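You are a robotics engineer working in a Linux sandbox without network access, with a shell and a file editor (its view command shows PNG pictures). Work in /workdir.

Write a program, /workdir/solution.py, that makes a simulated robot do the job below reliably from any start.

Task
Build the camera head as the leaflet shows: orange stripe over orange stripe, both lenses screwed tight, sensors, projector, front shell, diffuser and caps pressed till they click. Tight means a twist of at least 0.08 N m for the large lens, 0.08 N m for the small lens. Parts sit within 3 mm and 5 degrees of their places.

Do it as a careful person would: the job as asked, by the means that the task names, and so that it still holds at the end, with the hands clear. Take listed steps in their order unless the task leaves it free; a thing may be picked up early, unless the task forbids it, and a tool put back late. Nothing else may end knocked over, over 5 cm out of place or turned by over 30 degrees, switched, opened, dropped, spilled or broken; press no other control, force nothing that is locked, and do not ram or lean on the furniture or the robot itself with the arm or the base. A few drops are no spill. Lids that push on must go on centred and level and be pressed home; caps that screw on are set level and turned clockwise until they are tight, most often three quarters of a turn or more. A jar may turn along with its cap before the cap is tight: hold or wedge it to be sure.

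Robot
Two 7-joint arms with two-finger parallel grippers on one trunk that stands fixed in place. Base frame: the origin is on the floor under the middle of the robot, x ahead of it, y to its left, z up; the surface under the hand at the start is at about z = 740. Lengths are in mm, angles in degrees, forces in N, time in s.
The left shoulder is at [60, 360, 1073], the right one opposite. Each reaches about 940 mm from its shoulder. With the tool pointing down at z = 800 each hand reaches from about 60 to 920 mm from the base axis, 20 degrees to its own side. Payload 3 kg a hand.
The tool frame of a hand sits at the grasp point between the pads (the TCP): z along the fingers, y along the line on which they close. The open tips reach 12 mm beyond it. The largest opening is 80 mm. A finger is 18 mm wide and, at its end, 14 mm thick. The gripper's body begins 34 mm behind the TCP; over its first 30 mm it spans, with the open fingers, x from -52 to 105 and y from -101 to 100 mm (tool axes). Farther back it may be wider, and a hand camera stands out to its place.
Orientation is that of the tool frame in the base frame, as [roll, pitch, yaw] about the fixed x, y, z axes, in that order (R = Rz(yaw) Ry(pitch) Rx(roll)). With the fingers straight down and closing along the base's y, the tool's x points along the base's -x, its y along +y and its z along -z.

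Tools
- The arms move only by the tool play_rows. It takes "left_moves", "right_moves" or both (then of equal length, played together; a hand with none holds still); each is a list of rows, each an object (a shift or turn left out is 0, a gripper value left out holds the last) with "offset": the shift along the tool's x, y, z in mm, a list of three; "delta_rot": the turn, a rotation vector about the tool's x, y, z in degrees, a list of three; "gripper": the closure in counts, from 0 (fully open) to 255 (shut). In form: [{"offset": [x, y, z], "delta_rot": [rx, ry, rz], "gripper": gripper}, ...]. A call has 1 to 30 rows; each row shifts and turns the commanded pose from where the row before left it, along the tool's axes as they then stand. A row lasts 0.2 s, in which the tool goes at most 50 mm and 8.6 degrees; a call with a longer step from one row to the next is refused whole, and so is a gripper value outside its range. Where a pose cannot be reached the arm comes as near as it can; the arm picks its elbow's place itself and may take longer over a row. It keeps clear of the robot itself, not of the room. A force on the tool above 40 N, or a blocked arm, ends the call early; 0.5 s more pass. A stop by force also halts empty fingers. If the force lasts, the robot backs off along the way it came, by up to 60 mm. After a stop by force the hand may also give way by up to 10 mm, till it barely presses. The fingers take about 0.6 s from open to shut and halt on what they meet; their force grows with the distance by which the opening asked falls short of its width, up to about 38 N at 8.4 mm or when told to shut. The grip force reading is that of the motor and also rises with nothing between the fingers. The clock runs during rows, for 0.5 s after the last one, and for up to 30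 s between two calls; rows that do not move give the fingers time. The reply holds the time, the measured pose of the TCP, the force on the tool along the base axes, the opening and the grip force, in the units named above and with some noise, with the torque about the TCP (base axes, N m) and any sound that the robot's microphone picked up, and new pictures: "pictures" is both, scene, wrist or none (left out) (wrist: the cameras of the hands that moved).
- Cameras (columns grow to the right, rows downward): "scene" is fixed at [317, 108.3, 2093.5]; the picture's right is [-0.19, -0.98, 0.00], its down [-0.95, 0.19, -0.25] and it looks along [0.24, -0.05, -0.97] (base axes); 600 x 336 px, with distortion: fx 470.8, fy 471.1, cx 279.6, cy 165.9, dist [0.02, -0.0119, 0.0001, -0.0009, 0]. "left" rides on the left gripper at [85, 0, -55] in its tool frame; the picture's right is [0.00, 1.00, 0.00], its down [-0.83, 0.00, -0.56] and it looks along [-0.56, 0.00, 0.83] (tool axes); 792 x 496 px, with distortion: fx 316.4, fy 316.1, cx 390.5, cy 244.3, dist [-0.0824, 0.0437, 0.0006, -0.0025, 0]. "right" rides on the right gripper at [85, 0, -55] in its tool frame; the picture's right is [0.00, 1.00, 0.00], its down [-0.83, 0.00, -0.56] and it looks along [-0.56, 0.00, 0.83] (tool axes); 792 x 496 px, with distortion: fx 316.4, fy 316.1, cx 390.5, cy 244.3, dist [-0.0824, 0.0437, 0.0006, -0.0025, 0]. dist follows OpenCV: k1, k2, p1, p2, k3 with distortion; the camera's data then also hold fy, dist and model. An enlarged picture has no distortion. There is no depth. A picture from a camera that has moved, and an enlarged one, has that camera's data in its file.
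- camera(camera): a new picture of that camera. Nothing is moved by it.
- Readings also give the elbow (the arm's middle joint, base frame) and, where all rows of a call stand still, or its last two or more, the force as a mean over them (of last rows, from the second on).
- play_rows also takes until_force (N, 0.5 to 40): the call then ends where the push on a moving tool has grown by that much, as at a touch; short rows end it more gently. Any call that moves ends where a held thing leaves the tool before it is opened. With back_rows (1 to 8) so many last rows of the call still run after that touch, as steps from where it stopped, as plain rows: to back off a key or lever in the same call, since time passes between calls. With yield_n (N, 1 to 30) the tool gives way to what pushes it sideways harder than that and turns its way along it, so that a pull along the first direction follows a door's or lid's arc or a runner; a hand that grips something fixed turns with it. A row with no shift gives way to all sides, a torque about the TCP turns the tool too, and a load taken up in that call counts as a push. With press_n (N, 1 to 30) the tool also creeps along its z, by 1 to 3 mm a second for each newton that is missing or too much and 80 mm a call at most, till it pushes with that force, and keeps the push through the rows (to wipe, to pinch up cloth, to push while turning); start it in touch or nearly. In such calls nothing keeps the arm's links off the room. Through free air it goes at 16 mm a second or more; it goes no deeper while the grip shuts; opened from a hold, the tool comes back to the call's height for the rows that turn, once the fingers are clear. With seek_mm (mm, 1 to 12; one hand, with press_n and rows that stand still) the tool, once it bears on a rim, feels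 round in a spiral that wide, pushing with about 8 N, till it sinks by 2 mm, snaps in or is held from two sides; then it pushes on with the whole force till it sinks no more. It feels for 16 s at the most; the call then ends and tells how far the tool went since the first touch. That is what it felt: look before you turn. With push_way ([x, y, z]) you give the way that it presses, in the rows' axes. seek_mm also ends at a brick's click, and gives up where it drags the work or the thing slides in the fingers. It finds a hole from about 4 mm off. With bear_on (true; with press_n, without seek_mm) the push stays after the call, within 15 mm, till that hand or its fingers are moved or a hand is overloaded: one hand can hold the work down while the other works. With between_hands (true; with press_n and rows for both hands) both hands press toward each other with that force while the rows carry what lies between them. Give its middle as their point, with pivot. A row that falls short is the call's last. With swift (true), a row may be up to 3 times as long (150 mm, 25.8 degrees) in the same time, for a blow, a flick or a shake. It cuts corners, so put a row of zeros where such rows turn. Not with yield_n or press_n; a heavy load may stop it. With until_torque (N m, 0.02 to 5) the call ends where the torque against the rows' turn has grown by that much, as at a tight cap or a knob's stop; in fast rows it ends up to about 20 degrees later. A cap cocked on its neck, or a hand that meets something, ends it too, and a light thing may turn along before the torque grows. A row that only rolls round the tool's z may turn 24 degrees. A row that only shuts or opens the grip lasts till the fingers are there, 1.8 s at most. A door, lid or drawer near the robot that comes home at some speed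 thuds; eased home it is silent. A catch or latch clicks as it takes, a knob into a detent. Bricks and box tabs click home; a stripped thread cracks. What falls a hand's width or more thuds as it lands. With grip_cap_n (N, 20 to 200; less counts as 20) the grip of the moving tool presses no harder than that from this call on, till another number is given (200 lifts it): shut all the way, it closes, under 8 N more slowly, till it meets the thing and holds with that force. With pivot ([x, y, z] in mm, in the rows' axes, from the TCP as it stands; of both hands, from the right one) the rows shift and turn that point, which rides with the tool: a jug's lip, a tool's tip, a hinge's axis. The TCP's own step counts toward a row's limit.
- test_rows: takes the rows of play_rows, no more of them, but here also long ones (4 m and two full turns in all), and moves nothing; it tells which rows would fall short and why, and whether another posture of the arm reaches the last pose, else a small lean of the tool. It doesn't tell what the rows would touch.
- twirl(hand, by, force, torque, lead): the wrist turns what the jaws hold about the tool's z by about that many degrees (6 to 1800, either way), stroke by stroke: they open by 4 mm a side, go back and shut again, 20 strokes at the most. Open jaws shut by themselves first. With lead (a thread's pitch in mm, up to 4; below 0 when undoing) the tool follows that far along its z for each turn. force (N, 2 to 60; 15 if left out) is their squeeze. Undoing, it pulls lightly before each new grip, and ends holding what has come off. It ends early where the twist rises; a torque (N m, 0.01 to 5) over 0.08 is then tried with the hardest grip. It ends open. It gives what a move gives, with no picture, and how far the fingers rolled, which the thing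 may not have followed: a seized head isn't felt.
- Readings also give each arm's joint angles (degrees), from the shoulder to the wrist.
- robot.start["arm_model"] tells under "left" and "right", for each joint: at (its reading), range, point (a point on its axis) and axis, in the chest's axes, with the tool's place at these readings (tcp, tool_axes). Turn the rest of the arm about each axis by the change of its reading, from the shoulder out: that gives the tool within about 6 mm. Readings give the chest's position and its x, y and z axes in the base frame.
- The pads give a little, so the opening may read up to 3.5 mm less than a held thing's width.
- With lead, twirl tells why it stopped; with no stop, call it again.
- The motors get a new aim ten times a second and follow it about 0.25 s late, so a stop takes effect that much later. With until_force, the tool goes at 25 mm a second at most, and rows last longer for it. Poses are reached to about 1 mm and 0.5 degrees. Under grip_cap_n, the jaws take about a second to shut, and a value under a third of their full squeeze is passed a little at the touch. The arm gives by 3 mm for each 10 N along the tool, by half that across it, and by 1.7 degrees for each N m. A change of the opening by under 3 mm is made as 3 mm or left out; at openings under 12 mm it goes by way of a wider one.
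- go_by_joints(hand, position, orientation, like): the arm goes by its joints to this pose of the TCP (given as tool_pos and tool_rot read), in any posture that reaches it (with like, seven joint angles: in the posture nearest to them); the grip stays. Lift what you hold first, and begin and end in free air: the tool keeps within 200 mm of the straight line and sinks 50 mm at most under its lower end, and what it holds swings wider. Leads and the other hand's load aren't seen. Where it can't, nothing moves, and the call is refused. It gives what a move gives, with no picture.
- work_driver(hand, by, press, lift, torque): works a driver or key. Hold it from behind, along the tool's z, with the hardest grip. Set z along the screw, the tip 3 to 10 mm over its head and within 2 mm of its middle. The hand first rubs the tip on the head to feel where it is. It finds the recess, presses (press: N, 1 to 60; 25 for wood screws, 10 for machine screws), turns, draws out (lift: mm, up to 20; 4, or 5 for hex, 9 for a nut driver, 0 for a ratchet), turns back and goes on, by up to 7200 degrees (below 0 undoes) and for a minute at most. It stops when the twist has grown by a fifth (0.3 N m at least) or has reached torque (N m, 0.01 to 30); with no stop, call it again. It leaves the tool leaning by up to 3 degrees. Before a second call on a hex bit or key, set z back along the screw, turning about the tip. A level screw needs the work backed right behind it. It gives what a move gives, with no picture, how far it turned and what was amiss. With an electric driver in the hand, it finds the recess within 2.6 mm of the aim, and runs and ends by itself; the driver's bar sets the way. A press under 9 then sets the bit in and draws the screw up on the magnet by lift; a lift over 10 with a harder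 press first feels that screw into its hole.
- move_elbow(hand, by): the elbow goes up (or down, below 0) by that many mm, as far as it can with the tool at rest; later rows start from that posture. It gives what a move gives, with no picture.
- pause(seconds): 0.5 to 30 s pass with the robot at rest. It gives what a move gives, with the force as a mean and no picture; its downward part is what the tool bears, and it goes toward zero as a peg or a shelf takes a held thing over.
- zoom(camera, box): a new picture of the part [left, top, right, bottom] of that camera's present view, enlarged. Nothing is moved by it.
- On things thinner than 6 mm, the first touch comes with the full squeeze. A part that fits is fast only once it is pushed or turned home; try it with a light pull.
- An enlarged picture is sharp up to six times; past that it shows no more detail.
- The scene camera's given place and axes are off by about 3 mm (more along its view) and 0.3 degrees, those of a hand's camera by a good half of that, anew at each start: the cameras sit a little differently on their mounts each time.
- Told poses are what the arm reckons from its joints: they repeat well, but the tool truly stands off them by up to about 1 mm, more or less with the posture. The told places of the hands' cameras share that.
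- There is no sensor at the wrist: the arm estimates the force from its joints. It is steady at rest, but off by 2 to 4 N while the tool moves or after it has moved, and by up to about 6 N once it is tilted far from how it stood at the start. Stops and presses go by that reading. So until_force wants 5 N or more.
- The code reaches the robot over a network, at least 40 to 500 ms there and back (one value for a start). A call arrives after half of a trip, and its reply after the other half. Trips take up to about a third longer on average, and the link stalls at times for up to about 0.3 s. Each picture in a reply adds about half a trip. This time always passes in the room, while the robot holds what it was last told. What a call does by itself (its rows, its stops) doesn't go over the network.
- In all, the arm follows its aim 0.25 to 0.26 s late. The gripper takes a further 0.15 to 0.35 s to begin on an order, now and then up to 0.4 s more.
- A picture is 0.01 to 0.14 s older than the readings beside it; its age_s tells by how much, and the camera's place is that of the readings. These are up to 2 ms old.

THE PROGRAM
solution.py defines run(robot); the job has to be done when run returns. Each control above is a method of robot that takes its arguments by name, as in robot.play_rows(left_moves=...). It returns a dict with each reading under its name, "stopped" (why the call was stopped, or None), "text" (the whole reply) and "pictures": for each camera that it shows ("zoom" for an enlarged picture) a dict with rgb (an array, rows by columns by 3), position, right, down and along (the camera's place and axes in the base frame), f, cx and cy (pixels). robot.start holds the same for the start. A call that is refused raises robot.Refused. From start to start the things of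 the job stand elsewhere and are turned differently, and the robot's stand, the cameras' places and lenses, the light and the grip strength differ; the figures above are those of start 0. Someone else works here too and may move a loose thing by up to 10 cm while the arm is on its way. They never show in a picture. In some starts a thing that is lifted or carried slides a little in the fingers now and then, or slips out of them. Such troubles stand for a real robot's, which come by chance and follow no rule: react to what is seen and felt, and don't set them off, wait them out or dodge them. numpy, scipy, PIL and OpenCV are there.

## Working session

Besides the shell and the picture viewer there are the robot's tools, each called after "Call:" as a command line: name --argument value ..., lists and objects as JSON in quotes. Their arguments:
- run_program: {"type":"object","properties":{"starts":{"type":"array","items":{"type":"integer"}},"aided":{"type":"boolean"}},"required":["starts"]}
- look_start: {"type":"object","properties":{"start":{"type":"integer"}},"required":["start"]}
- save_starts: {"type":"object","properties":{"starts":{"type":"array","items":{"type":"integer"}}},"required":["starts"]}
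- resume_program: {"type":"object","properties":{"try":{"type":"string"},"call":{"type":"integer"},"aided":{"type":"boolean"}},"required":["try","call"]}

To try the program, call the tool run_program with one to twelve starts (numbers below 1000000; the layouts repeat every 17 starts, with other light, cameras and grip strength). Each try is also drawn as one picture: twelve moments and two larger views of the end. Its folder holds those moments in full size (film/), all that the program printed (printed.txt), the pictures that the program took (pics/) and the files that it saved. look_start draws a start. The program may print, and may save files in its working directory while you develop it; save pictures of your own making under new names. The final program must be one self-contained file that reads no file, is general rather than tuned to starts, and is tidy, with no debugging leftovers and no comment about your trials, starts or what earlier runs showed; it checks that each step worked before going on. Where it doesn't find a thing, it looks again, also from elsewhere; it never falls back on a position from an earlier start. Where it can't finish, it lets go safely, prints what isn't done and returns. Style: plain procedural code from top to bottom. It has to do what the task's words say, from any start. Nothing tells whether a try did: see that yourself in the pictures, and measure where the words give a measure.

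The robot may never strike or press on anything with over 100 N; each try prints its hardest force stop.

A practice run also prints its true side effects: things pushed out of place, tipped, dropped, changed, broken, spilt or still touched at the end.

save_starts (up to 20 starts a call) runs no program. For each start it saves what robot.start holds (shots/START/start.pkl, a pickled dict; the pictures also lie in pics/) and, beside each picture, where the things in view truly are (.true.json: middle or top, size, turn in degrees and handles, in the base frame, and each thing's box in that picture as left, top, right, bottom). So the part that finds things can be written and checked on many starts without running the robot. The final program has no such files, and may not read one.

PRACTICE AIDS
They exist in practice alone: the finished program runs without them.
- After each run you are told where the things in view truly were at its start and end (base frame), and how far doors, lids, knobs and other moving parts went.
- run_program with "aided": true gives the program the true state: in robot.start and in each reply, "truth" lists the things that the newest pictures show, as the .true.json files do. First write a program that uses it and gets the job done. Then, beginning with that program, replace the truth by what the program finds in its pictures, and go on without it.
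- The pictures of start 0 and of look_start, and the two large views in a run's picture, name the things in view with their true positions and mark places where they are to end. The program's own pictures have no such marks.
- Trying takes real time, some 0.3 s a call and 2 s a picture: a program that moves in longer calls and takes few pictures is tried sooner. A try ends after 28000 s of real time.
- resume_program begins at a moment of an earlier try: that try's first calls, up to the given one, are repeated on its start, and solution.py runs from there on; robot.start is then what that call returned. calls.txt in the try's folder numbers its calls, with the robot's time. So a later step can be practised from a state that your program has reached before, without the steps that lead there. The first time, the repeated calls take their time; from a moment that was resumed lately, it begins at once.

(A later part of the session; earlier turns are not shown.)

```bash
cd /workdir; cat src/e_plan.py src/f_task.py src/z_log.py
```

```text
# ---------------------------------------------------------------- choosing grips and places

TILTS = (0, 8, -8, 15, -15, 22, -22, 30, -28, 38)
RIGHTING_TILT = 58


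def width(name, G):
    """The part's width between the pads with the grip G, which is the tool's pose in the part's frame."""
    return PARTS[name]['size'][0 if abs(G[0, 1]) > 0.7 else 1]


def tip_depth(tilt):
    return 12 * np.cos(np.radians(tilt)) + 9 * abs(np.sin(np.radians(tilt)))


def grip(name, yaw, tilt):
    """A grip from above; a tilted tool stands higher, so that its tips reach no lower."""
    z = max(PARTS[name]['grip_z'], solids_of(name)[:, 5].max() - 28)
    return tool_pose((0, 0, z + max(tip_depth(tilt) - 12, 0)), yaw, tilt)


def side_grip(name, z, tilt):
    """A grip on a lens that lies on its side, z along it from its thread, with the camera toward its glass."""
    return tool_pose((min(PARTS[name]['size'][0] / 2 - tip_depth(90 - tilt) - 2, 0), 0, z), 180, tilt)


def let_go_height(name):
    """The circuit board is let go on its pins just above its seat, where the fingers still clear the walls."""
    return 3.3 if name == 'circuit board' else 0.0


def strain(hand, T, gap, points, least):
    """How awkward the pose is; infinite if it is out of reach or leaves the hand less than the least room."""
    if not in_reach(hand, T, 4) or not in_reach(hand, raised(T, 50), 4):
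        return np.inf
    clear = room(T, gap, points)
    if clear < least:
        return np.inf
    turn = abs(wrist_turn(hand, T))
    return (max(stretch(hand, T) - 675, 0) / 2 + max(turn - 120, 0) / 2 + turn / 30 + abs(tilt_of(T))
            + 3 * max(least + 7 - clear, 0))


def pick_strain(hand, name, T, G, points):
    """The strain of a grip on the part at T, with a small price on a change of hand or yaw, so that plans last."""
    change = 6 if hand in S['parked'] else min(abs(wrap(yaw_of(T @ G) - yaw_of(S['aim'][hand]))) / 10, 5)
    return strain(hand, T @ G, width(name, G) + 9, points, 3) + change


def best_seat(hand, name, G, points):
    """The least strain with which the hand brings the part to its seat with this grip, and the part's turn there."""
    is_round = PARTS[name]['turn'] == 0
    options = [(np.inf, 0)]
    for turn in range(0, 360, 15 if is_round else max(PARTS[name]['turn'], 180)):
        T = raised(seat_of(name, turn), let_go_height(name)) @ G
        askew = abs(wrap(yaw_of(T) - yaw_of(S['at'][BASE]), 180)) if is_round else 0
        if askew < 38:
            options.append((strain(hand, T, width(name, G) + 7, points, 2 if is_round else 0.1) + askew / 6, turn))
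    return min(options)


def fitting_grips(name):
    """The grips with which the part can go in: a lens needs an upright tool, a part that clicks nearly so."""
    yaws = (90, -90) if name == 'heat block' else (0, 180) if PARTS[name]['turn'] else range(0, 360, 15)
    tilts = TILTS[:1 if 'lens' in name else 3 if PARTS[name]['push'] else 7]
    return [grip(name, yaw, tilt) for tilt in tilts for yaw in yaws]


def seat_in_reach(name):
    points = obstacles(name)
    return any(best_seat(hand, name, G, points)[0] < np.inf for G in fitting_grips(name) for hand in HANDS)


def fitting_plan(name, T, points):
    """The best (cost, hand, grip) that takes the part from the pose T to its seat."""
    best = np.inf, None, None
    for G, hand in itertools.product(fitting_grips(name), HANDS):
        cost = pick_strain(hand, name, T, G, points) + (3 * abs(tilt_of(G)) if PARTS[name]['push'] else 0)
        if cost < best[0]:
            best = min(best, (cost + best_seat(hand, name, G, points)[0], hand, G), key=cost_of)
    return best


def lifting_plan(name, T, grips, points):
    """The best (cost, hand, grip) out of these grips that lifts the part from the pose T."""
    return min(((pick_strain(hand, name, T, G, points), hand, G) for hand in HANDS for G in grips), key=cost_of)


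def next_plan(name, T, points):
    """The plan that fits the part, or stands it up if it lies on its side."""
    if upright(T):
        return fitting_plan(name, T, points)
    return lifting_plan(name, T, [side_grip(name, 26, RIGHTING_TILT)], points)


def fetching_plan(name, T, points):
    """The plan that just lifts the part, to set it down in a better place."""
    if not upright(T):
        return lifting_plan(name, T, [side_grip(name, 18, tilt) for tilt in (90, 80, 100, 70, 110, 120)], points)
    yaws = range(0, 360, 15 if PARTS[name]['turn'] == 0 else 90 if PARTS[name]['size'][0] < 60 else 180)
    return lifting_plan(name, T, [grip(name, yaw, tilt) for yaw in yaws for tilt in TILTS], points)


def cost_of(plan):
    return plan[0]


def choose(name):
    """What to do next with the part: (whether it goes straight to its seat, hand, grip), or None."""
    points, T = obstacles(name), S['at'][name]
    plan, direct = next_plan(name, T, points), upright(T)
    if plan[0] > 80:
        cost, hand, G = fetching_plan(name, T, points)
        if cost + (1000 if name in S['set down'] else 60) < plan[0]:
            plan, direct = (cost, hand, G), False
    log('plan', name, direct, round(plan[0], 1), plan[1], None if plan[2] is None else (round(yaw_of(plan[2])), round(tilt_of(plan[2]))))
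    return (direct, *plan[1:]) if plan[0] < np.inf else None


def will_be_hemmed_in(name):
    """Whether the growing assembly will leave the hand no room to take this part when its turn comes."""
    before = list(PARTS)[:list(PARTS).index(name)]
    points = np.vstack([obstacles(name, *before)] + [apply(seat_of(n), filled(PARTS[n]['model']['solids'])) for n in before])
    return fetching_plan(name, S['at'][name], points)[0] == np.inf


def ends_in_reach(T):
    """Whether both ends of the back shell at the pose T are well within reach of a hand that points down."""
    return all(any(in_reach(hand, T @ tool_pose((x, 0, 40), yaw), 25) for hand in HANDS for yaw in (0, 180))
               for x in (-78, 78))


def free_place(hand, name, G):
    """A pose on the table where the hand can set the part down with this grip, and go on from there; or None."""
    points = obstacles(name)
    rest = rests(name)[0 if tilt_of(G) < RIGHTING_TILT + 8 else 1]
    radius = norm(apply(rest, outline(solids_of(name)))[:, :2], axis=1).max()
    grid = np.array([(x, y, TABLE) for x in range(380, 740, 20) for y in range(-320, 321, 20)], float)
    clear = KDTree(points[:, :2]).query(grid[:, :2])[0] - radius
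    near = S['aim'][hand][:2, 3] if name == BASE else (S['at'][BASE][:2, 3] + (520, 0)) / 2
    order = np.argsort(norm(grid[:, :2] - near, axis=1) + 6 * np.maximum(55 - clear, 0))
    best = np.inf, None
    for k, i in enumerate(order[clear[order] > (-25 if radius > 60 else 15)][::3]):
        for turn in (0, 25, -25, 50, -50, 75, -75, 100, -100, 125, -125, 150, -150, 180):
            T = frame(grid[i], yaw_of(S['aim'][hand]) - yaw_of(rest @ G) + turn) @ rest
            cost = strain(hand, T @ G, width(name, G) + 12, points, 4) - abs(tilt_of(T @ G)) + k + abs(turn) / 20
            if abs(tilt_of(T @ G)) > 40:  # a hand that leans this far must point away from its shoulder
                cost += max(abs(wrap(yaw_of(T @ G) - bearing(hand, T) - 180)) - 20, 0) * 2
            if cost < best[0] and distance(points, solids_of(name), T) > 15:
                if name == BASE:
                    cost += abs(turn) if ends_in_reach(T) else np.inf
                elif name == S['step'] or not upright(T):
                    cost += next_plan(name, T, points)[0]
                best = min(best, (cost, T), key=cost_of)
        if best[0] < k + 45:
            break
    return best[1]


# ---------------------------------------------------------------- taking a part and setting it down


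def holds(hand):
    """Whether the part is still between the fingers; one that is not counts as lost near the hand."""
    if S['held']:
        name, held = S['held']
        if abs(reading(hand, 'finger_gap') - width(name, inv(held))) < 5:
            return True
        log('DROPPED', name, reading(hand, 'finger_gap'), measured(hand))
        S['at'][name], S['held'] = frame((*measured(hand)[:2, 3], TABLE)), None
        S['lost'].add(name)
        set_gap(hand, max(reading(hand, 'finger_gap') + 8, 20))
        go(hand, raised(measured(hand), 60))
    return False


def take(hand, name, G):
    """Measures the part from above and from between the fingers, then grips it; tells whether it holds it."""
    before = S['at'][name]
    T, points = before @ G, obstacles(name)
    gap = width(name, G) + max((9, 12, 16), key=lambda play: min(room(T, width(name, G) + play, points), 10) + play / 100)
    set_gap(hand, gap)
    level = tool_pose(T[:3, 3] + 75 * Z, yaw_of(T))
    look = [*open_views(hand, level, [(55, 0), (25, 0), (0, 0)]), raised(T, 75)][0]
    above = travel(hand, look) and inspect(hand, name, either_way=name != BASE)
    if not above:
        return False
    T = S['at'][name] @ G
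    if norm(untwist(inv(before) @ S['at'][name])[3:]) > 20 or room(T, gap, points) < 1.5 or not in_reach(hand, T):
        return False
    there = travel(hand, raised(T, 58)) and (lower(hand, T, 5) < 1.5 or lower(hand, T, 2) < 1.5)
    if there:
        pic = snap(hand, around(solids_of(name), S['at'][name], 8))
        views = [(view, covers(view, name)) for view in (pic, above)]
        turn = free_turn(name, before, 2)
        near, matched = fit_level(views[:1], model_of(name), S['at'][name], 3, turn)
        there = matched > 0.5
        both = fit_level(views, model_of(name), S['at'][name], 1, turn, 0.7)[0]
        log('at grip', round(matched, 2), (near - S['at'][name])[:2, 3].round(1), (both - S['at'][name])[:3, 3].round(2), keep=pic if matched < 0.65 else None)
    if not there:
        log('NOT THERE', name, measured(hand), T)
        S['lost'].add(name)
        go(hand, raised(S['aim'][hand], 70))
        return False
    T = both @ G
    go(hand, T)
    set_gap(hand, 0)
    # The pads centre the part and square it up; along them it stays where it was.
    d = untwist(inv(T) @ measured(hand))
    S['held'] = name, twist(np.array([-d[0], 0, -d[2], 0, -d[4], 0])) @ inv(G)
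    S['taken at'] = S['at'].pop(name) if name != BASE else S['at'][name]
    log('gripped', reading(hand, 'finger_gap'), reading(hand, 'grip_force'))
    if not holds(hand):
        return False
    S['seen'] = seen_in_hand(hand)
    go(hand, raised(T, 25), step=10)
    return holds(hand)


def follow_slide(hand):
    """Looks whether the part has slid in the fingers and takes that up; tells whether its pose there is known."""
    now = seen_in_hand(hand)
    if now is None:
        return False
    name, held = S['held']
    slide = now @ inv(held if S['seen'] is None else S['seen'])
    d = untwist(slide)
    if norm(d[:3]) > 0.8 or abs(d[4]) > 1.5:
        log('SLID', name, d.round(1))
        S['held'], S['seen'] = (name, slide @ held), now
    return True


def release(hand, play=7):
    """Takes the push off the part, opens the fingers and lifts them clear."""
    name, held = S['held']
    move(hand, at_height(S['aim'][hand], measured(hand)[2, 3]), step=3)
    set_gap(hand, width(name, inv(held)) + play)
    S['held'] = None
    go(hand, raised(S['aim'][hand], 25), raised(S['aim'][hand], 65), step=20)


def set_down(hand):
    """Sets the held part down on a free place, else where it came from."""
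    name, held = S['held']
    T = free_place(hand, name, inv(held))
    log('set down', name, T)
    T = S['taken at'] if T is None else T
    for _ in range(3):
        if travel(hand, raised(T @ inv(S['held'][1]), 30)) or not holds(hand):
            break
    if holds(hand):
        follow_slide(hand)
        goal = raised(T @ inv(S['held'][1]), -0.7)
        go(hand, raised(goal, 12), step=10)
        lower(hand, goal, 2)
    if holds(hand):
        release(hand, 12)
        S['at'][name] = T
        S['set down'].add(name)


def move_aside(name):
    """Lifts a part and sets it down in a better place; tells whether a hand could get at it."""
    for _ in range(4):
        if name in S['lost'] and not find_again(name):
            return False
        cost, hand, G = fetching_plan(name, S['at'][name], obstacles(name))
        log('aside', name, round(cost, 1))
        if cost == np.inf:
            return False
        if take(hand, name, G):
            set_down(hand)
            return True
    return False


# ---------------------------------------------------------------- putting a part in


def hover(name, turn):
    """The tool's pose with the held part over its seat, clear of all that is built."""
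    return at_height(seat_of(name, turn), TABLE + solids_of(BASE)[:, 5].max() + 18) @ inv(S['held'][1])


def measure_seat(hand, name, turn):
    """Measures the part that takes this one up from two places, and ends over it; gives the seat's pose, or None."""
    if PARTS[name]['size'][0] > 100:  # a long part hides all that is under it
        looks = open_views(hand, raised(hover(name, turn), 25), [(0, 75), (0, -75), (0, 110), (0, -110)])[:2]
    else:
        looks = open_views(hand, raised(hover(name, turn), 15), [(55, 0), (30, 0), (0, 50), (0, -50), (-40, 0)])[:1] + [None]
    pics = []
    for look in looks:
        if not travel(hand, hover(name, turn) if look is None else look):
            return None
        pic = inspect(hand, BASE) if not pics or look is not None else snap(hand, around(solids_of(name), seat_of(name), 28))
        if pic is None:
            return None
        pics.append(pic)
    if not pics:
        return None
    base = PARTS[name]['base']
    T, matched = fit_level([(pic, covers(pic, base)) for pic in pics], model_of(base), seat_of(base), 1.2,
                           free_turn(base, frame(), 0.6), 0.7)
    log('seat', round(matched, 2), untwist(inv(seat_of(base)) @ T)[[0, 1, 2, 5]].round(2), keep=pics[-1] if matched < 0.65 else None)
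    if matched < 0.5 or looks[-1] is not None and not travel(hand, hover(name, turn)):
        return None
    return T @ inv(PARTS[base]['seat']) @ PARTS[name]['seat'] @ frame(yaw=turn)


def enter(hand, name, seat, shifts):
    """Lowers the held part into its seat, with these shifts in turn while it meets the rim; tells whether it is in."""
    p = PARTS[name]
    for shift in shifts:
        goal = frame(frame(yaw=yaw_of(S['aim'][hand]))[:3, :2] @ shift) @ seat @ inv(S['held'][1])
        if 'bumper' in name:  # comes in from outside till it touches the shell's end, which lines it up with the rail
            outside = frame(2.2 * seat[:3, 0]) @ goal
            goal = frame(-0.8 * seat[:3, 0]) @ goal
            go(hand, raised(outside, 52), step=10)
            lower(hand, raised(outside, 43.5), 2)
            move(hand, at_height(goal, S['aim'][hand][2, 3]), step=1)
        else:
            go(hand, raised(goal, p['rim'] + 4), step=12)
        error = (measured(hand) - goal)[:2, 3]
        bottom = let_go_height(name) or -3.5
        height = lower(hand, raised(goal, bottom), 2.0 if 'bumper' in name else 1.2) + bottom
        log('touch', shift, round(height, 2), error.round(2), (measured(hand) - goal)[:2, 3].round(2), np.array(reading(hand, 'force')), S['clicked'])
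        if not holds(hand):
            return False
        if height < p['entered']:
            return True
        move(hand, raised(S['aim'][hand], 4 if 'bumper' in name else 2))
    return False


def press(hand, most):
    """Pushes straight down, step by step, till a click is heard or the push is at its most."""
    for _ in range(25):
        force = (measured(hand) - S['aim'][hand])[2, 3] / GIVE
        log('press', round(force, 1), reading(hand, 'force')[2], round(measured(hand)[2, 3], 2), S['clicked'], quiet=not (S['clicked'] or force > most - 2))
        spare = min(most - force, 37 - reading(hand, 'force')[2])
        if S['clicked'] or spare < 2:
            return
        if not move(hand, raised(S['aim'][hand], -GIVE * min(spare, 9)), step=1.2):
            return


def screw(hand):
    """Turns the lens clockwise till the twist rises; tells whether it did."""
    tight = False
    for _ in range(5):
        S['reply'] = S['robot'].twirl(hand=hand, by=720, force=25, torque=0.12, lead=1.0)
        log('twirl', measured(hand), [l for l in S['reply']['text'].split('\n') if not l.startswith(('left', 'right', 'clock', 'chest'))])
        tight = 'twist' in (S['reply']['stopped'] or '')
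        if S['reply']['stopped']:
            break
    S['aim'][hand] = measured(hand)
    return tight


def height_over_seat(hand, name):
    """How far the part stands above its seat as the camera sees it, or None if it does not show there."""
    pic = snap(hand, np.vstack([around(solids_of(BASE), S['at'][BASE], 8), around(solids_of(name), seat_of(name), 8)]))
    hiding = covers(pic, BASE) + [(solids_of(name), seat_of(name))]
    T, matched = fit_level([(pic, hiding)], model_of(BASE), S['at'][BASE], 5, 5)
    if matched > 0.5:
        S['at'][BASE] = T
    seat = seat_of(name)
    T, found = fit([(pic, model_of(name), covers(pic, name))], seat, (0, 0, 7, 0, 0, 0), (0.05, 0.05, 5, 0.1, 0.1, 0.1))
    log('seated', name, round(matched, 2), round(found, 2), untwist(inv(seat) @ T)[:3].round(2), S['at'][BASE], keep=pic if min(found, matched) < 0.65 else None)
    return (T - seat)[2, 3] if found > 0.45 else None


def put_in(hand, name):
    """Brings the held part to its seat and makes it fast; tells whether it has been left there."""
    p = PARTS[name]
    # A sensor's slot is hidden, and fits its connector one way in two: what meets the rim at first is turned.
    shifts = SHIFTS[:1] if p['turn'] == 90 and name not in S['turned'] else SHIFTS
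    cost, turn = best_seat(hand, name, inv(S['held'][1]), obstacles())
    seat = measure_seat(hand, name, turn) if cost < np.inf else None
    if not holds(hand) or seat is None or not follow_slide(hand):
        return False
    S['clicked'] = False
    if not enter(hand, name, seat, shifts):
        if S['held']:
            go(hand, hover(name, turn), step=12)
        if S['held'] and p['turn'] == 90:
            S['held'] = name, S['held'][1] @ frame(yaw=90)
            S['seen'] = None if S['seen'] is None else S['seen'] @ frame(yaw=90)
            S['turned'].add(name)
        return False
    if 'lens' in name:
        screw(hand)
    elif p['push'] or 'bumper' in name:
        press(hand, p['push'] or 14)
    log('home', name, round((measured(hand) @ S['held'][1] - seat)[2, 3], 2), S['clicked'])
    release(hand)
    height_over_seat(hand, name)
    return True


SHIFTS = [(0, 0), (1, 0), (-1, 0), (0, 1), (0, -1)]


def build_in(name):
    """Takes one step after another till the part is in its seat; tells whether it is."""
    for _ in range(14):
        if not all(find_again(lost) for lost in (BASE, name) if lost in S['lost']):
            return False
        if not seat_in_reach(name):
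            if not move_aside(BASE):
                return False
            continue
        step = choose(name)
        if step is None:
            beside = [n for n in S['at'] if n not in (name, BASE) and norm((S['at'][n] - S['at'][name])[:2, 3]) < 160]
            if not any(move_aside(n) for n in sorted(beside, key=lambda n: norm((S['at'][n] - S['at'][name])[:2, 3]))):
                return False
            continue
        direct, hand, G = step
        if take(hand, name, G):
            if direct and put_in(hand, name):
                return True
            if holds(hand):
                set_down(hand)
    return False


def run(robot):
    S.update({'robot': robot, 'reply': robot.start, 'at': {}, 'fitted': [BASE], 'held': None, 'clicked': False,
              'lost': set(), 'parked': set(), 'set down': set(), 'turned': set(), 'leaflet': np.zeros((0, 3))})
    S['aim'] = {hand: measured(hand) for hand in HANDS}
    S['mount'] = {hand: MOUNT for hand in HANDS}
    S['shoulder'] = {hand: np.add(robot.start['chest position'], robot.start['arm_model'][hand]['point'][0]) for hand in HANDS}
    for hand in HANDS:
        park(hand)
        calibrate(hand)
    if find(list(PARTS), least=6):
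        for name in list(PARTS)[1:]:
            S['step'] = name
            log('=====', name)
            for later in [n for n in S['at'] if n not in (BASE, name)]:
                if will_be_hemmed_in(later):
                    move_aside(later)
            if not build_in(name):
                break
            S['fitted'].append(name)
    for hand in HANDS:
        park(hand)
    print('not done:', [name for name in PARTS if name not in S['fitted']])


def log(*items, quiet=False, keep=None):
    if quiet:
        return
    out = []
    for v in items:
        if isinstance(v, np.ndarray) and v.shape == (4, 4):
            v = f'({v[0, 3]:.1f} {v[1, 3]:.1f} {v[2, 3]:.1f} y{yaw_of(v):.1f}' + (f' lean{lean_of(v):.0f})' if 3 < lean_of(v) < 170 else ')')
        elif isinstance(v, np.ndarray):
            v = '[' + ' '.join(f'{x:g}' for x in v.ravel() + 0.0) + ']'
        out.append(str(v))
    if keep is not None:
        import pickle
        S['kept'] = S.get('kept', 0) + 1
        out.append(f"#{S['kept']}")
        pickle.dump(({k: v for k, v in keep.items() if k not in ('tone', 'masks')}, {k: v for k, v in S.items() if k in ('at', 'fitted', 'held', 'lost')}), open(f"kept{S['kept']}.pkl", 'wb'))
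    if items[0] in ('=====',):
        import pickle
        pickle.dump({k: v for k, v in S.items() if k not in ('robot', 'reply')}, open(f"state_{int(S['reply']['clock'])}.pkl", 'wb'))
    with open('log.txt', 'a') as f:
        f.write(f"{S['reply']['clock']:.0f} " + ' '.join(out) + '\n')
```

```bash
cd /workdir; ls runs | tail -8; cat dev.py; cat mont.py; cat tab.txt | head -40; for d in runs/016*; do echo $d; ls $d | head -50 | tr '\n' ' '; echo; done
```

```text
012_start7
012_start9
013_start8
014_start8
015_start8
016_start102
016_start105
016_start112
# offline helpers on top of src a..c
import json,cv2,numpy as np
from PIL import Image
for f in ('a_geometry','b_models','c_fit','c_see'): exec(open(f'/workdir/src/{f}.py').read())
def load(path):
    j=json.load(open(path+'.json')); rgb=np.array(Image.open(path+'.png').convert('RGB'))
    T=frame(j['position']); T[:3,:3]=Rotation.from_matrix(np.stack([j['right'],j['down'],j['along']],1)).as_matrix()
    tone=cv2.GaussianBlur(np.sqrt(rgb.astype(np.float32)+8)*20,(0,0),0.9)
    return dict(rgb=rgb,tone=tone,f=j['f'],cx=j['cx'],cy=j['cy'],T=T)
def overlay(pic,model,T,covers=(),sc=2,gain=1.0):
    im=cv2.resize(np.clip(pic['rgb']*gain,0,255).astype(np.uint8),None,fx=sc,fy=sc,interpolation=cv2.INTER_CUBIC)
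    uv=visible_edges(pic,model,T,list(covers),T)[0]
    for u,v in uv: cv2.circle(im,(int((u+.5)*sc*16-8),int((v+.5)*sc*16-8)),20,(255,255,0),-1,cv2.LINE_AA,4)
    return im
import sys,glob
from PIL import Image
# mont.py cols scale rot files...
cols=int(sys.argv[1]); sc=float(sys.argv[2]); rot=int(sys.argv[3]); f=sys.argv[4:]
ims=[Image.open(x).convert('RGB').rotate(rot) for x in f]
w=int(max(i.width for i in ims)*sc); h=int(max(i.height for i in ims)*sc)
W=Image.new('RGB',(w*cols,h*((len(f)+cols-1)//cols)))
for i,x in enumerate(ims): W.paste(x.resize((int(x.width*sc),int(x.height*sc)),Image.LANCZOS),((i%cols)*w,(i//cols)*h))
W.save('pics/a.png'); print(W.size)
--- start 0
[551.0, 268.4, 1017.8] [597.1, -255.9, 1012.3] [ 317.   108.3 2093.5] [-0.0, -0.1, 1072.8]
camera back shell      [718.0, 29.0, 753.0] [172.0, 54.0, 27.0] -7.0 0 [740.0, 767.0] slr
copper heat block      [474.0, -2.0, 746.0] [30.0, 26.0, 12.0] 94.0 0 [740.0, 752.0] slr
circuit board          [750.0, 194.0, 747.0] [125.0, 36.0, 15.0] 8.0 0 [740.0, 755.0] slr
end bumper             [541.0, -41.0, 762.0] [16.0, 50.0, 44.0] 106.0 0 [740.0, 784.0] slr
end bumper             [564.0, 168.0, 762.0] [16.0, 50.0, 44.0] -131.0 0 [740.0, 784.0] slr
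depth sensor           [720.0, 133.0, 749.0] [24.0, 24.0, 18.0] -90.0 0 [740.0, 758.0] slr
dot projector          [791.0, 265.0, 749.0] [24.0, 24.0, 18.0] 62.0 0 [740.0, 758.0] slr
colour sensor          [661.0, 256.0, 749.0] [24.0, 24.0, 18.0] 67.0 0 [740.0, 758.0] slr
camera front shell     [584.0, -250.0, 758.0] [153.0, 54.0, 36.0] -91.0 0 [740.0, 776.0] slr
large lens             [632.0, -64.0, 758.0] [30.0, 30.0, 36.0] -105.0 0 [740.0, 776.0] slr
large lens cap         [795.0, -126.0, 746.0] [36.0, 36.0, 12.0] -75.0 0 [740.0, 752.0] slr
small lens             [734.0, -182.0, 752.0] [24.0, 24.0, 30.0] 104.0 90 [740.0, 764.0] slr
small lens cap         [791.0, -242.0, 746.0] [30.0, 30.0, 12.0] 155.0 0 [740.0, 752.0] slr
projector diffuser     [731.0, -232.0, 747.0] [18.0, 18.0, 15.0] -118.0 0 [740.0, 755.0] slr
--- start 1
[453.7, 278.4, 1076.7] [565.2, -233.3, 995.9] [-156.1 1161.3 1800.7] [0.0, -0.1, 1073.1]
camera back shell      [610.0, 49.0, 753.0] [172.0, 54.0, 27.0] 5.0 0 [740.0, 767.0] slr
copper heat block      [649.0, 180.0, 746.0] [30.0, 26.0, 12.0] 25.0 0 [740.0, 752.0] slr
circuit board          [426.0, 288.0, 747.0] [125.0, 36.0, 15.0] -111.0 0 [740.0, 755.0] slr
end bumper             [732.0, 208.0, 762.0] [16.0, 50.0, 44.0] 143.0 0 [740.0, 784.0] slr
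end bumper             [832.0, 350.0, 762.0] [16.0, 50.0, 44.0] 54.0 0 [740.0, 784.0] slr
depth sensor           [753.0, 56.0, 749.0] [24.0, 24.0, 18.0] 150.0 0 [740.0, 758.0] slr
dot projector          [671.0, 241.0, 749.0] [24.0, 24.0, 18.0] 38.0 0 [740.0, 758.0] slr
colour sensor          [627.0, 338.0, 749.0] [24.0, 24.0, 18.0] 142.0 0 [740.0, 758.0] slr
camera front shell     [523.0, -162.0, 758.0] [153.0, 54.0, 36.0] -82.0 0 [740.0, 776.0] slr
large lens             [730.0, -1.0, 758.0] [30.0, 30.0, 36.0] -91.0 0 [740.0, 776.0] slr
large lens cap         [653.0, -36.0, 746.0] [36.0, 36.0, 12.0] -98.0 0 [740.0, 752.0] slr
small lens             [683.0, -188.0, 755.0] [24.0, 24.0, 30.0] -65.0 0 [740.0, 770.0] slr
small lens cap         [750.0, -160.0, 746.0] [30.0, 30.0, 12.0] -99.0 0 [740.0, 752.0] slr
projector diffuser     [736.0, -227.0, 747.0] [18.0, 18.0, 15.0] -81.0 0 [740.0, 755.0] slr
--- start 2
[612.2, 191.4, 1022.5] [452.4, -288.1, 1014.2] [ 393.4 -552.9 1583.6] [0.0, 0.2, 1073.1]
camera back shell      [696.0, -39.0, 753.0] [172.0, 54.0, 27.0] 88.0 0 [740.0, 767.0] slr
copper heat block      [874.0, 241.0, 746.0] [30.0, 26.0, 12.0] -64.0 0 [740.0, 752.0] slr
circuit board          [610.0, 172.0, 747.0] [125.0, 36.0, 15.0] 3.0 0 [740.0, 755.0] slr
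end bumper             [766.0, -13.0, 762.0] [16.0, 50.0, 44.0] -37.0 0 [740.0, 784.0] slr
end bumper             [564.0, -51.0, 762.0] [16.0, 50.0, 44.0] 93.0 0 [740.0, 784.0] slr
depth sensor           [743.0, 183.0, 749.0] [24.0, 24.0, 18.0] -125.0 0 [740.0, 758.0] slr
runs/016_start102
calls.txt film film.png kept1.pkl kept10.pkl kept11.pkl kept12.pkl kept13.pkl kept14.pkl kept15.pkl kept16.pkl kept17.pkl kept18.pkl kept19.pkl kept2.pkl kept20.pkl kept21.pkl kept22.pkl kept23.pkl kept3.pkl kept4.pkl kept5.pkl kept6.pkl kept7.pkl kept8.pkl kept9.pkl log.txt pics printed.txt solution.py state_109.pkl state_183.pkl state_219.pkl state_303.pkl state_345.pkl state_42.pkl state_78.pkl 
runs/016_start105
calls.txt film film.png kept1.pkl log.txt pics printed.txt solution.py state_101.pkl state_133.pkl state_173.pkl state_244.pkl state_286.pkl state_324.pkl state_41.pkl state_417.pkl state_555.pkl state_69.pkl state_699.pkl state_773.pkl state_809.pkl 
runs/016_start112
calls.txt film film.png kept1.pkl kept10.pkl kept11.pkl kept12.pkl kept13.pkl kept14.pkl kept15.pkl kept2.pkl kept3.pkl kept4.pkl kept5.pkl kept6.pkl kept7.pkl kept8.pkl kept9.pkl log.txt pics printed.txt solution.py state_130.pkl state_164.pkl state_202.pkl state_43.pkl 
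```

```bash
cd /workdir; cat runs/016_start105/log.txt | cut -c1-200 | head -190
```

```text
6 calibrated left 0.98 [-1.76 0.39 -0.22]
11 calibrated right 1.0 [0.5 0.2 -1.64]
36 found depth sensor 0.92 (685.4 -8.5 740.0 y0.9) 6
36 found dot projector 0.87 (697.1 158.4 740.0 y62.1) 6
36 found heat block 0.9 (733.0 -71.9 740.0 y154.9) 6
36 found colour sensor 0.84 (754.5 238.1 740.0 y69.8) 6
36 found first bumper 0.9 (528.0 179.4 740.0 y59.0) 6
36 found circuit board 0.87 (561.5 57.4 740.0 y130.3) 6
36 found back shell 0.9 (540.9 -87.1 740.0 y-12.2) 6
36 found small lens 0.94 (682.4 -298.6 740.0 y0.0) 6
36 found large cap 0.82 (743.9 -221.7 740.0 y-0.0) 6
36 found diffuser 0.81 (741.0 -278.3 740.0 y0.0) 6
36 found small cap 0.8 (811.5 -337.2 740.0 y0.0) 6
36 found second bumper 0.93 (504.8 -222.2 740.0 y72.3) 6
36 found large lens 0.79 (582.6 -212.1 740.0 y0.0) 6
36 found front shell 0.82 (504.7 -357.1 740.0 y-62.8) 6
41 inspect back shell 0.96 (541.5 -86.0 740.0 y-11.8) [0.3 1.2 0.4]
41 stripe 0.097 #1
41 ===== heat block
41 plan heat block True 7.5 right (-90, 0)
47 inspect heat block 1.0 (734.1 -70.8 740.0 y154.2) [-0.5 -1.5 -0.7]
52 at grip 0.9 [-0.2 0.1] [-0.16 0.07 0.02]
55 gripped 29.2 30.6
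55 in hand 0.98 [0.03 -0.06 -0.15]
60 inspect back shell 0.93 (541.7 -86.3 740.1 y-11.8) [0.2 -0.2 0]
62 seat 0.84 [-0.02 -0.02 0.39 0.01]
62 in hand 0.95 [0.02 -0.04 -0.14]
66 touch (0, 0) 0.88 [-0.33 0.31] [-0.13 0.21] [-2 0.3 1.4] False
66 home heat block 0.87 False
70 seated heat block 0.93 0.91 [-0.04 -0.02 0.74] (541.7 -85.8 740.1 y-11.8)
70 ===== circuit board
70 plan circuit board True 27.1 right (0, 0)
75 inspect circuit board 0.97 (561.1 57.9 740.0 y130.4) [0.7 0 0.1]
80 at grip 0.95 [-0.1 0.1] [-0.02 0.01 0.08]
83 gripped 35.6 31.6
83 in hand 0.95 [0 -0.07 0.15]
90 inspect back shell 0.87 (541.9 -87.1 740.1 y-11.8) [0.5 -1.2 0.1]
92 inspect back shell 0.87 (541.6 -86.3 740.1 y-11.8) [-0.4 0.7 -0.1]
92 seat 0.86 [0.04 -0.31 0.54 0.02]
94 in hand 0.88 [-0.01 0.02 0.12]
98 touch (0, 0) 2.89 [0.34 0.09] [0.54 -0.11] [-1.1 0.8 2.3] False
98 home circuit board 2.89 False
102 seated circuit board 0.81 0.84 [0.03 -0.08 1.51] (541.7 -86.5 740.1 y-11.8)
102 ===== depth sensor
102 plan depth sensor True 12.7 right (0, 0)
107 inspect depth sensor 0.99 (685.8 -8.8 740.0 y2.3) [0.4 -0.3 1.5]
112 at grip 0.96 [0.6 0.2] [-0.09 0.07 0.48]
114 gripped 23.4 31.7
114 in hand 0.93 [-0.17 -0.07 0.22]
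119 inspect back shell 0.73 (541.9 -86.7 740.2 y-11.8) [0.3 -0.1 0]
121 seat 0.77 [-0.12 -0.07 1.38 0.09]
121 in hand 0.94 [-0.15 -0.05 0.26]
125 touch (0, 0) 0.94 [-0.39 0.47] [0.51 0.47] [-2 -1.5 1.6] False
130 press 29.3 23.4 781.2 True
130 home depth sensor -0.26 True
134 seated depth sensor 0.67 0.98 [0.01 0.08 1.24] (542.0 -86.4 740.2 y-11.8)
134 ===== dot projector
134 plan dot projector True 16.4 left (180, 0)
144 inspect dot projector 0.98 (697.7 159.9 740.0 y61.1) [1.7 0.2 -1]
150 at grip 0.95 [-0.2 -0.6] [0.08 0.06 0.53]
152 gripped 23.6 30.8
152 in hand 0.95 [-0.31 -0.27 0.32]
158 inspect back shell 0.75 (542.3 -86.3 740.2 y-11.9) [0.2 0.2 -0.1]
160 seat 0.9 [-0.41 0.18 1.52 0.04]
160 in hand 0.97 [-0.42 -0.16 0.36]
165 touch (0, 0) 1.03 [-0.51 0.12] [0.09 -0.58] [0.8 1.6 0.6] False
169 press 28.3 18.8 781.5 True
169 home dot projector -0.47 True
173 seated dot projector 0.73 0.98 [0.01 -0.05 0.98] (542.4 -86.6 740.2 y-11.8)
173 ===== colour sensor
173 plan colour sensor True 15.3 left (180, 0)
180 inspect colour sensor 0.96 (753.6 238.2 740.0 y69.9) [-0.2 0.8 0]
185 at grip 0.97 [0.1 -0.3] [0.13 0.01 0.24]
187 gripped 23.4 31.2
187 in hand 0.95 [0.32 -0.37 -0.13]
193 inspect back shell 0.78 (541.9 -86.4 740.2 y-11.8) [-0.5 0.2 0.1]
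195 seat 0.87 [-0.21 -0.16 1.79 -0.02]
195 in hand 0.96 [0.12 -0.21 0.01]
199 touch (0, 0) 6.25 [-0.45 0.38] [0.45 -0.42] [1.5 2.2 0.8] False
201 set down colour sensor (540.0 20.0 740.0 y-176.9)
205 in hand 0.97 [0.37 -0.39 -0.2]
212 plan colour sensor True 16.8 left (180, 0)
217 inspect colour sensor 0.95 (540.5 20.7 740.0 y-176.9) [-0.5 -0.7 0]
222 at grip 0.95 [0.9 0.2] [-0.13 0.06 0.69]
224 gripped 23.6 30.7
224 in hand 0.94 [-0.27 0.44 0.29]
229 inspect back shell 0.83 (541.8 -86.5 740.2 y-11.7) [-0.1 -0.1 0]
231 seat 0.87 [-0.21 -0.16 1.63 -0.05]
231 in hand 0.95 [-0.13 0.38 0.31]
235 touch (0, 0) 1.07 [0.07 0.65] [0.47 -0.35] [1 -0.1 2.1] False
240 press 30.0 19.9 782.6 True
240 home colour sensor 0.07 True
244 seated colour sensor 0.88 0.93 [-0.01 0.05 0.87] (542.2 -86.5 740.2 y-11.8)
244 ===== front shell
244 plan front shell True 11.5 right (180, 0)
256 inspect front shell 0.97 (504.6 -356.2 740.0 y-62.9) [-0.9 0.3 -0.2]
261 at grip 0.95 [0.2 -0.2] [0.03 0.07 -0.21]
263 gripped 54.0 31.1
263 in hand 0.95 [0.05 0.01 0]
268 inspect back shell 0.94 (541.6 -85.8 740.2 y-11.5) [-0.7 0.6 0.3]
270 inspect back shell 0.96 (541.8 -87.0 740.2 y-11.7) [0.5 -1.1 -0.2]
270 seat 0.92 [0.02 0.48 0.83 0.14]
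273 in hand 0.89 [0.08 0.26 0.21]
278 touch (0, 0) 0.11 [0.5 -0.17] [0 0.03] [-3.1 -1.6 2.7] False
282 press 33.7 25.5 782.0 False
282 home front shell -0.19 False
286 seated front shell 1.0 0.9 [0.05 -0.13 0.61] (541.6 -86.3 740.2 y-11.7)
286 ===== first bumper
286 plan first bumper True 24.7 right (0, 0)
293 inspect first bumper 0.99 (528.4 180.5 740.0 y59.2) [1.2 0.3 0.2]
298 at grip 0.95 [0.1 0.7] [-0.16 -0.05 0.6]
301 gripped 47.8 30.5
301 in hand 0.81 [-0.33 0.19 -0.08]
307 inspect back shell 0.9 (542.1 -86.1 740.2 y-11.5) [0.4 0.3 0.1]
309 seat 0.94 [0.03 -0.34 1.37 -0.05]
309 in hand 0.81 [-0.44 0.27 0.03]
317 touch (0, 0) 21.59 [-0.5 -0.02] [-0.6 0.68] [-2.9 -1.4 2.1] False
320 press 14.0 12.1 802.0 False
320 home first bumper 20.29 False
324 seated first bumper 0.93 1.0 [0 -0.03 -0.13] (541.5 -86.3 740.2 y-11.5)
324 ===== second bumper
324 plan second bumper True 23.6 right (0, 0)
330 inspect second bumper 0.99 (505.5 -221.1 740.0 y72.6) [1.2 -0.3 0.3]
335 at grip 0.94 [0.1 0.5] [-0.04 -0.06 0.41]
338 gripped 47.6 31.2
338 in hand 0.82 [0.04 -0.15 0.05]
344 inspect back shell 0.98 (542.8 -87.0 740.2 y-11.7) [1.4 -0.4 -0.2]
346 seat 0.85 [0.12 -0.17 0.6 0.06]
346 in hand 0.8 [0.04 -0.08 -0.03]
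351 touch (0, 0) 41.67 [0.46 0.49] [0.86 0.79] [-2.7 1.3 3.7] False
357 touch (1, 0) 41.57 [0.58 0.09] [1.18 -0.01] [-1.9 -0.2 3.4] False
363 touch (-1, 0) 41.67 [0.94 0.19] [1.34 0.39] [-2.8 -0.5 4.3] False
369 touch (0, 1) 41.77 [0.46 0.11] [1.46 0.41] [-1.3 0.8 4.3] False
375 touch (0, -1) 41.47 [0.36 -0.03] [1.16 0.37] [-2.2 -0.9 4.2] False
376 set down second bumper (560.0 20.0 740.0 y-11.6)
380 in hand 0.79 [-0.09 0.02 0.14]
386 plan second bumper True 21.4 right (0, 0)
389 inspect second bumper 0.99 (560.5 20.4 740.0 y-11.4) [0.4 0.5 0.2]
394 at grip 0.93 [0.4 -0.1] [-0.05 0.02 0.3]
397 gripped 47.8 30.9
397 in hand 0.82 [0.08 -0.1 0.15]
402 inspect back shell 1.0 (542.2 -86.8 740.2 y-11.3) [-0.6 0 0.4]
404 seat 0.89 [0.09 0.16 1.14 0.1]
404 in hand 0.75 [0.14 -0.13 -0.05]
411 touch (0, 0) 21.82 [0.81 0.02] [0.81 -0.08] [-1.7 0.4 4.3] False
413 press 12.3 10.2 802.4 False
413 home second bumper 21.12 False
418 seated second bumper 0.9 1.0 [0 -0.01 0.13] (542.2 -86.5 740.2 y-11.6)
418 ===== small lens
418 plan small lens True 17.4 right (-15, 0)
423 inspect small lens 0.83 (683.1 -298.3 740.0 y0.0) [0.7 0.3 0]
428 at grip 0.96 [0.9 0.3] [0.33 0.37 0.37]
430 gripped 23.2 31.1
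430 in hand 0.94 [0.37 0.18 0.19]
435 inspect back shell 0.98 (542.3 -86.3 740.2 y-11.7) [0.1 0.2 -0.1]
437 seat 0.89 [-0.13 -0.11 0.71 0.1]
437 in hand 0.91 [0.22 0.26 0.12]
441 touch (0, 0) 4.91 [0.21 -0.31] [0.81 -0.01] [-3 0.7 3.5] False
492 twirl (579.0 -94.3 810.9 y-12.3) ['fingers rolled: 720.0', 'strokes: 6']
552 twirl (578.6 -94.8 812.0 y52.5) ['fingers rolled: 683.0', 'strokes: 7', 'stopped: the twist at the wrist rose to the torque asked for']
552 home small lens 4.73 False
556 seated small lens 0.81 0.85 [0.11 -0.04 1.38] (541.6 -86.3 740.3 y-11.7)
556 ===== large lens
556 plan large lens True 3.7 right (60, 0)
560 inspect large lens 0.94 (582.4 -211.8 740.0 y0.0) [-0.2 0.4 0]
565 at grip 0.92 [-0.1 0.3] [-0.1 0.1 0.1]
568 gripped 29.4 31.1
568 in hand 0.91 [-0.33 0.18 -0.13]
573 inspect back shell 0.74 (542.1 -86.9 740.3 y-11.6) [0.7 -0.5 0.1]
575 seat 0.88 [-0.03 0 0.57 0.03]
575 in hand 0.95 [-0.3 0.18 -0.1]
579 touch (0, 0) 4.76 [0.06 -0.04] [0.16 0.36] [-1.1 -1.8 1.9] False
633 twirl (504.7 -79.7 815.3 y-11.8) ['fingers rolled: 720.0', 'strokes: 6']
696 twirl (504.6 -79.8 816.2 y51.0) ['fingers rolled: 679.0', 'strokes: 7', 'stopped: the twist at the wrist rose to the torque asked for']
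696 home large lens 4.26 False
699 seated large lens 0.69 0.94 [0.02 -0.02 0.38] (542.1 -87.0 740.3 y-11.3)
699 ===== diffuser
699 plan diffuser True 24.7 right (45, 0)
705 inspect diffuser 0.86 (742.6 -277.6 740.0 y0.0) [1.7 0.7 0]
710 at grip 0.96 [-0.3 0.3] [-0.14 0.11 0.05]
712 gripped 16.8 30.8
712 in hand 1.0 [0.7 -0.64 0.32]
714 set down diffuser (580.0 0.0 740.0 y24.9)
720 in hand 0.99 [0.45 -0.46 0.26]
727 plan diffuser True 30.1 left (-120, 0)
737 inspect diffuser 0.95 (579.2 -0.2 740.0 y24.9) [-0.8 0.1 0]
742 at grip 0.95 [0.1 -0.6] [0.08 0.09 0.51]
744 gripped 16.6 31.1
744 in hand 1.0 [0.41 -0.62 -0.01]
750 inspect back shell 0.86 (542.0 -87.3 740.3 y-11.1) [-0.1 -0.3 0.1]
```

```bash
cd /workdir; cat runs/016_start102/log.txt | cut -c1-170 | sed -n 17,150p
```

```text
43 inspect back shell 0.94 (717.8 30.7 740.0 y-6.4) [0.1 1.9 -0.1]
43 stripe 0.097 #1
43 ===== heat block
43 plan heat block True 15.8 left (-90, 0)
54 inspect heat block 0.98 (473.9 -1.5 740.0 y94.0) [0.1 -1.6 0.7]
59 at grip 0.9 [-0.1 0] [0 -0.02 -0.07]
62 gripped 29.4 32.9
62 in hand 0.89 [0.1 -0.1 0.01]
67 inspect back shell 0.91 (718.0 29.4 740.1 y-6.4) [0.3 -1.2 0]
70 seat 0.93 [0.04 0.07 0.62 0.02]
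70 in hand 0.9 [0.08 -0.09 -0.08]
74 touch (0, 0) 0.45 [-0.05 0.05] [-0.05 0.05] [0.8 -0.3 -0.2] False
74 home heat block 0.45 False
78 seated heat block 0.94 0.93 [-0.06 0.02 0.27] (718.0 29.1 740.1 y-6.4)
78 ===== circuit board
78 plan circuit board True 27.1 left (0, 0)
85 inspect circuit board 0.94 (749.9 194.5 740.0 y8.2) [1 0.4 -0.1]
90 at grip 0.89 [0.4 0.1] [-0.01 0 0.29]
93 gripped 35.3 33.0
93 in hand 0.89 [-0.29 -0.23 0.19]
97 inspect back shell 0.91 (718.6 29.2 740.1 y-6.4) [0.6 0.2 0]
99 inspect back shell 0.89 (718.6 29.7 740.1 y-6.6) [0 0.5 -0.2]
99 seat 0.89 [-0.12 -0.23 0.35 0.12]
102 in hand 0.84 [-0.35 -0.14 0.07]
106 touch (0, 0) 3.21 [-0.02 0.31] [0.18 0.11] [1.3 0.2 -1.7] False
106 home circuit board 3.21 False
110 seated circuit board 0.82 0.89 [0.01 0.02 1.43] (718.4 29.5 740.1 y-6.4)
110 ===== depth sensor
110 plan depth sensor True 10.9 left (0, 0)
114 inspect depth sensor 0.98 (720.5 133.5 740.0 y0.5) [1.3 -0.3 0.9]
120 at grip 0.19 [-3.3 -1.5] [-0.03 0 0.14] #2
120 NOT THERE depth sensor (720.6 133.7 757.5 y0.5) (720.5 133.5 757.0 y0.5)
124 found depth sensor 0.85 (816.5 136.2 740.0 y80.8) 1
124 plan depth sensor False 15.1 left (-90, -8)
129 inspect depth sensor 0.97 (817.9 136.6 740.0 y79.1) [0.5 -1.4 -1.8]
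134 at grip 0.99 [0.8 -0.2] [-0.29 0.05 0.48]
136 gripped 23.4 33.2
136 in hand 0.96 [-0.24 0.14 0.32]
138 set down depth sensor (560.0 60.0 740.0 y29.1)
142 in hand 0.96 [-0.23 3.02 1.34]
142 SLID depth sensor [0 0 2.9 0 1 0]
148 plan depth sensor True 15.7 left (180, 0)
154 inspect depth sensor 1.0 (559.4 59.9 740.0 y29.1) [-0.6 0.2 0.1]
159 at grip 0.97 [-0.3 -0.3] [0.08 -0.02 0.31]
161 gripped 23.4 33.0
161 in hand 0.94 [0.22 -0.32 0.45]
168 inspect back shell 0.73 (718.8 29.4 740.1 y-6.4) [0.4 -0.1 0.1]
170 seat 0.85 [-0.02 0.04 1.4 0.31]
170 in hand 0.97 [0.25 -0.28 0.51]
175 touch (0, 0) 0.85 [-0.45 0.45] [0.45 -0.25] [0.6 0 -1.2] False
179 press 31.7 16.4 782.3 False
179 home depth sensor 0.55 False
184 seated depth sensor 0.73 0.98 [-0.01 -0.17 1.77] (718.6 29.4 740.2 y-6.4)
184 ===== dot projector
184 plan dot projector True 15.4 left (180, 0)
191 inspect dot projector 1.0 (790.9 265.9 740.0 y61.5) [0.8 -0.4 1.2]
196 at grip 0.97 [-0.5 -0.8] [0.07 0.11 0.73]
198 gripped 23.4 33.0
198 in hand 0.94 [-0.55 0.57 0.06]
204 inspect back shell 0.79 (719.3 29.3 740.2 y-6.4) [0.6 0 0]
206 seat 0.87 [-0.57 0.02 1.51 0.3]
206 in hand 0.96 [-0.57 0.62 0.2]
211 touch (0, 0) 1.55 [0.18 0.39] [0.38 -0.41] [0.6 -1.3 -1.2] False
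215 press 31.7 14.9 782.7 False
215 home dot projector 1.25 False
220 seated dot projector 0.71 0.98 [0.02 -0.11 2.99] (718.6 29.0 740.2 y-6.4)
220 ===== colour sensor
220 plan colour sensor True 22.6 left (180, 0)
226 inspect colour sensor 0.99 (661.3 256.5 740.0 y67.3) [0.7 -0.5 1.5]
231 at grip 0.95 [-0.3 -0.5] [0 0.08 0.4]
233 gripped 23.4 33.3
233 in hand 0.94 [-0.52 0.12 0.09]
239 inspect back shell 0.52 (719.5 28.2 740.2 y-5.5) [1 -0.7 0.9] #3
239 set down colour sensor (560.0 60.0 740.0 y123.6)
243 in hand 0.93 [-0.52 3.72 0.27]
243 SLID colour sensor [0 0 3.6 0 0.2 0]
255 found back shell 0.84 (718.3 28.5 740.0 y-6.3) 1
264 inspect back shell 0.55 (718.3 30.5 740.0 y-6.3) [-0.3 2 0] #4
264 stripe 0.092 #5
264 plan colour sensor True 21.9 left (180, 0)
275 inspect colour sensor 0.98 (560.8 59.5 740.0 y123.8) [-0.9 -0.4 0.1]
280 at grip 0.95 [0.2 -0.2] [-0.03 0.03 0.21]
283 gripped 23.4 33.2
283 in hand 0.94 [-0.37 0 0.08]
288 inspect back shell 0.58 (719.5 28.3 740.0 y-5.5) [1.5 -2 0.8] #6
290 seat 0.96 [-0.22 0.73 0.92 -0.82]
290 in hand 0.94 [-0.38 0.04 0.17]
295 touch (0, 0) 1.46 [-0.4 -0.03] [-0.1 -0.13] [1.7 0 -1.1] False
299 press 32.0 16.0 781.9 False
299 home colour sensor 1.16 False
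303 seated colour sensor 0.75 0.95 [0 -0.15 2.56] (719.3 29.0 740.0 y-6.4)
303 ===== front shell
303 plan front shell True 14.3 right (180, 0)
315 inspect front shell 0.94 (583.7 -249.3 740.0 y-90.5) [-0.5 0 -0.3]
320 at grip 0.95 [0 -0.1] [0.01 -0.09 0.08]
323 gripped 53.9 32.7
323 in hand 0.89 [0.04 -0.02 0.12]
328 inspect back shell 0.76 (717.7 30.9 740.0 y-6.3) [-1.8 1.7 0]
330 inspect back shell 0.65 (717.6 30.9 740.1 y-5.3) [-0.1 0 1.1] #7
330 seat 0.85 [0.58 -1.17 1.94 -0.66]
333 in hand 0.89 [0.02 0.25 0.24]
338 touch (0, 0) -0.34 [-0.4 0.19] [-0.1 0.09] [-0.1 -0.7 1.6] False
341 press 34.0 14.2 782.7 False
341 home front shell -0.44 False
345 seated front shell 0.0 0.73 [-0.01 -0.12 1.82] (717.6 30.9 740.1 y-5.3) #8
345 ===== first bumper
345 plan first bumper True 24.9 right (180, 0)
352 inspect first bumper 0.98 (564.1 168.6 740.0 y-130.7) [-1 -0.6 0.2]
357 at grip 0.91 [0.4 0.5] [-0.05 -0.07 0.62]
360 gripped 47.9 33.3
360 in hand 0.79 [-1.57 0.63 1.55]
364 inspect back shell 0.84 (718.3 29.5 740.1 y-6.1) [0.8 -1.3 -0.8]
367 seat 0.0 [0 0 0 0] #9
367 set down first bumper (540.0 60.0 740.0 y174.0)
370 in hand 0.79 [-1.62 0.6 1.78]
376 plan first bumper True 21.6 right (180, 0)
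380 inspect first bumper 0.99 (539.7 60.7 740.0 y173.9) [0.4 -0.6 -0.1]
385 at grip 0.74 [0.6 -0.3] [-0.12 -0.05 0.71]
387 gripped 47.9 32.3
387 in hand 0.85 [-0.14 0.05 0.04]
392 inspect back shell 0.85 (718.4 29.4 740.1 y-5.9) [0.1 -0.1 0.2]
394 seat 0.0 [0 0 0 0] #10
394 set down first bumper (540.0 60.0 740.0 y174.1)
397 in hand 0.87 [-0.28 0.14 0.03]
404 plan first bumper True 21.5 right (180, 0)
407 inspect first bumper 0.99 (540.3 59.9 740.0 y173.9) [-0.4 0.1 -0.3]
412 at grip 0.71 [0.3 0] [-0.08 0.02 0.46]
415 gripped 47.9 33.2
415 in hand 0.88 [-0.85 0 0.99]
420 inspect back shell 0.85 (718.4 29.3 740.1 y-5.9) [0 -0.1 0.1]
422 seat 0.0 [0 0 0 0] #11
422 set down first bumper (540.0 60.0 740.0 y174.2)
425 in hand 0.87 [-0.93 0.06 0.94]
432 plan first bumper True 21.5 right (180, 0)
```

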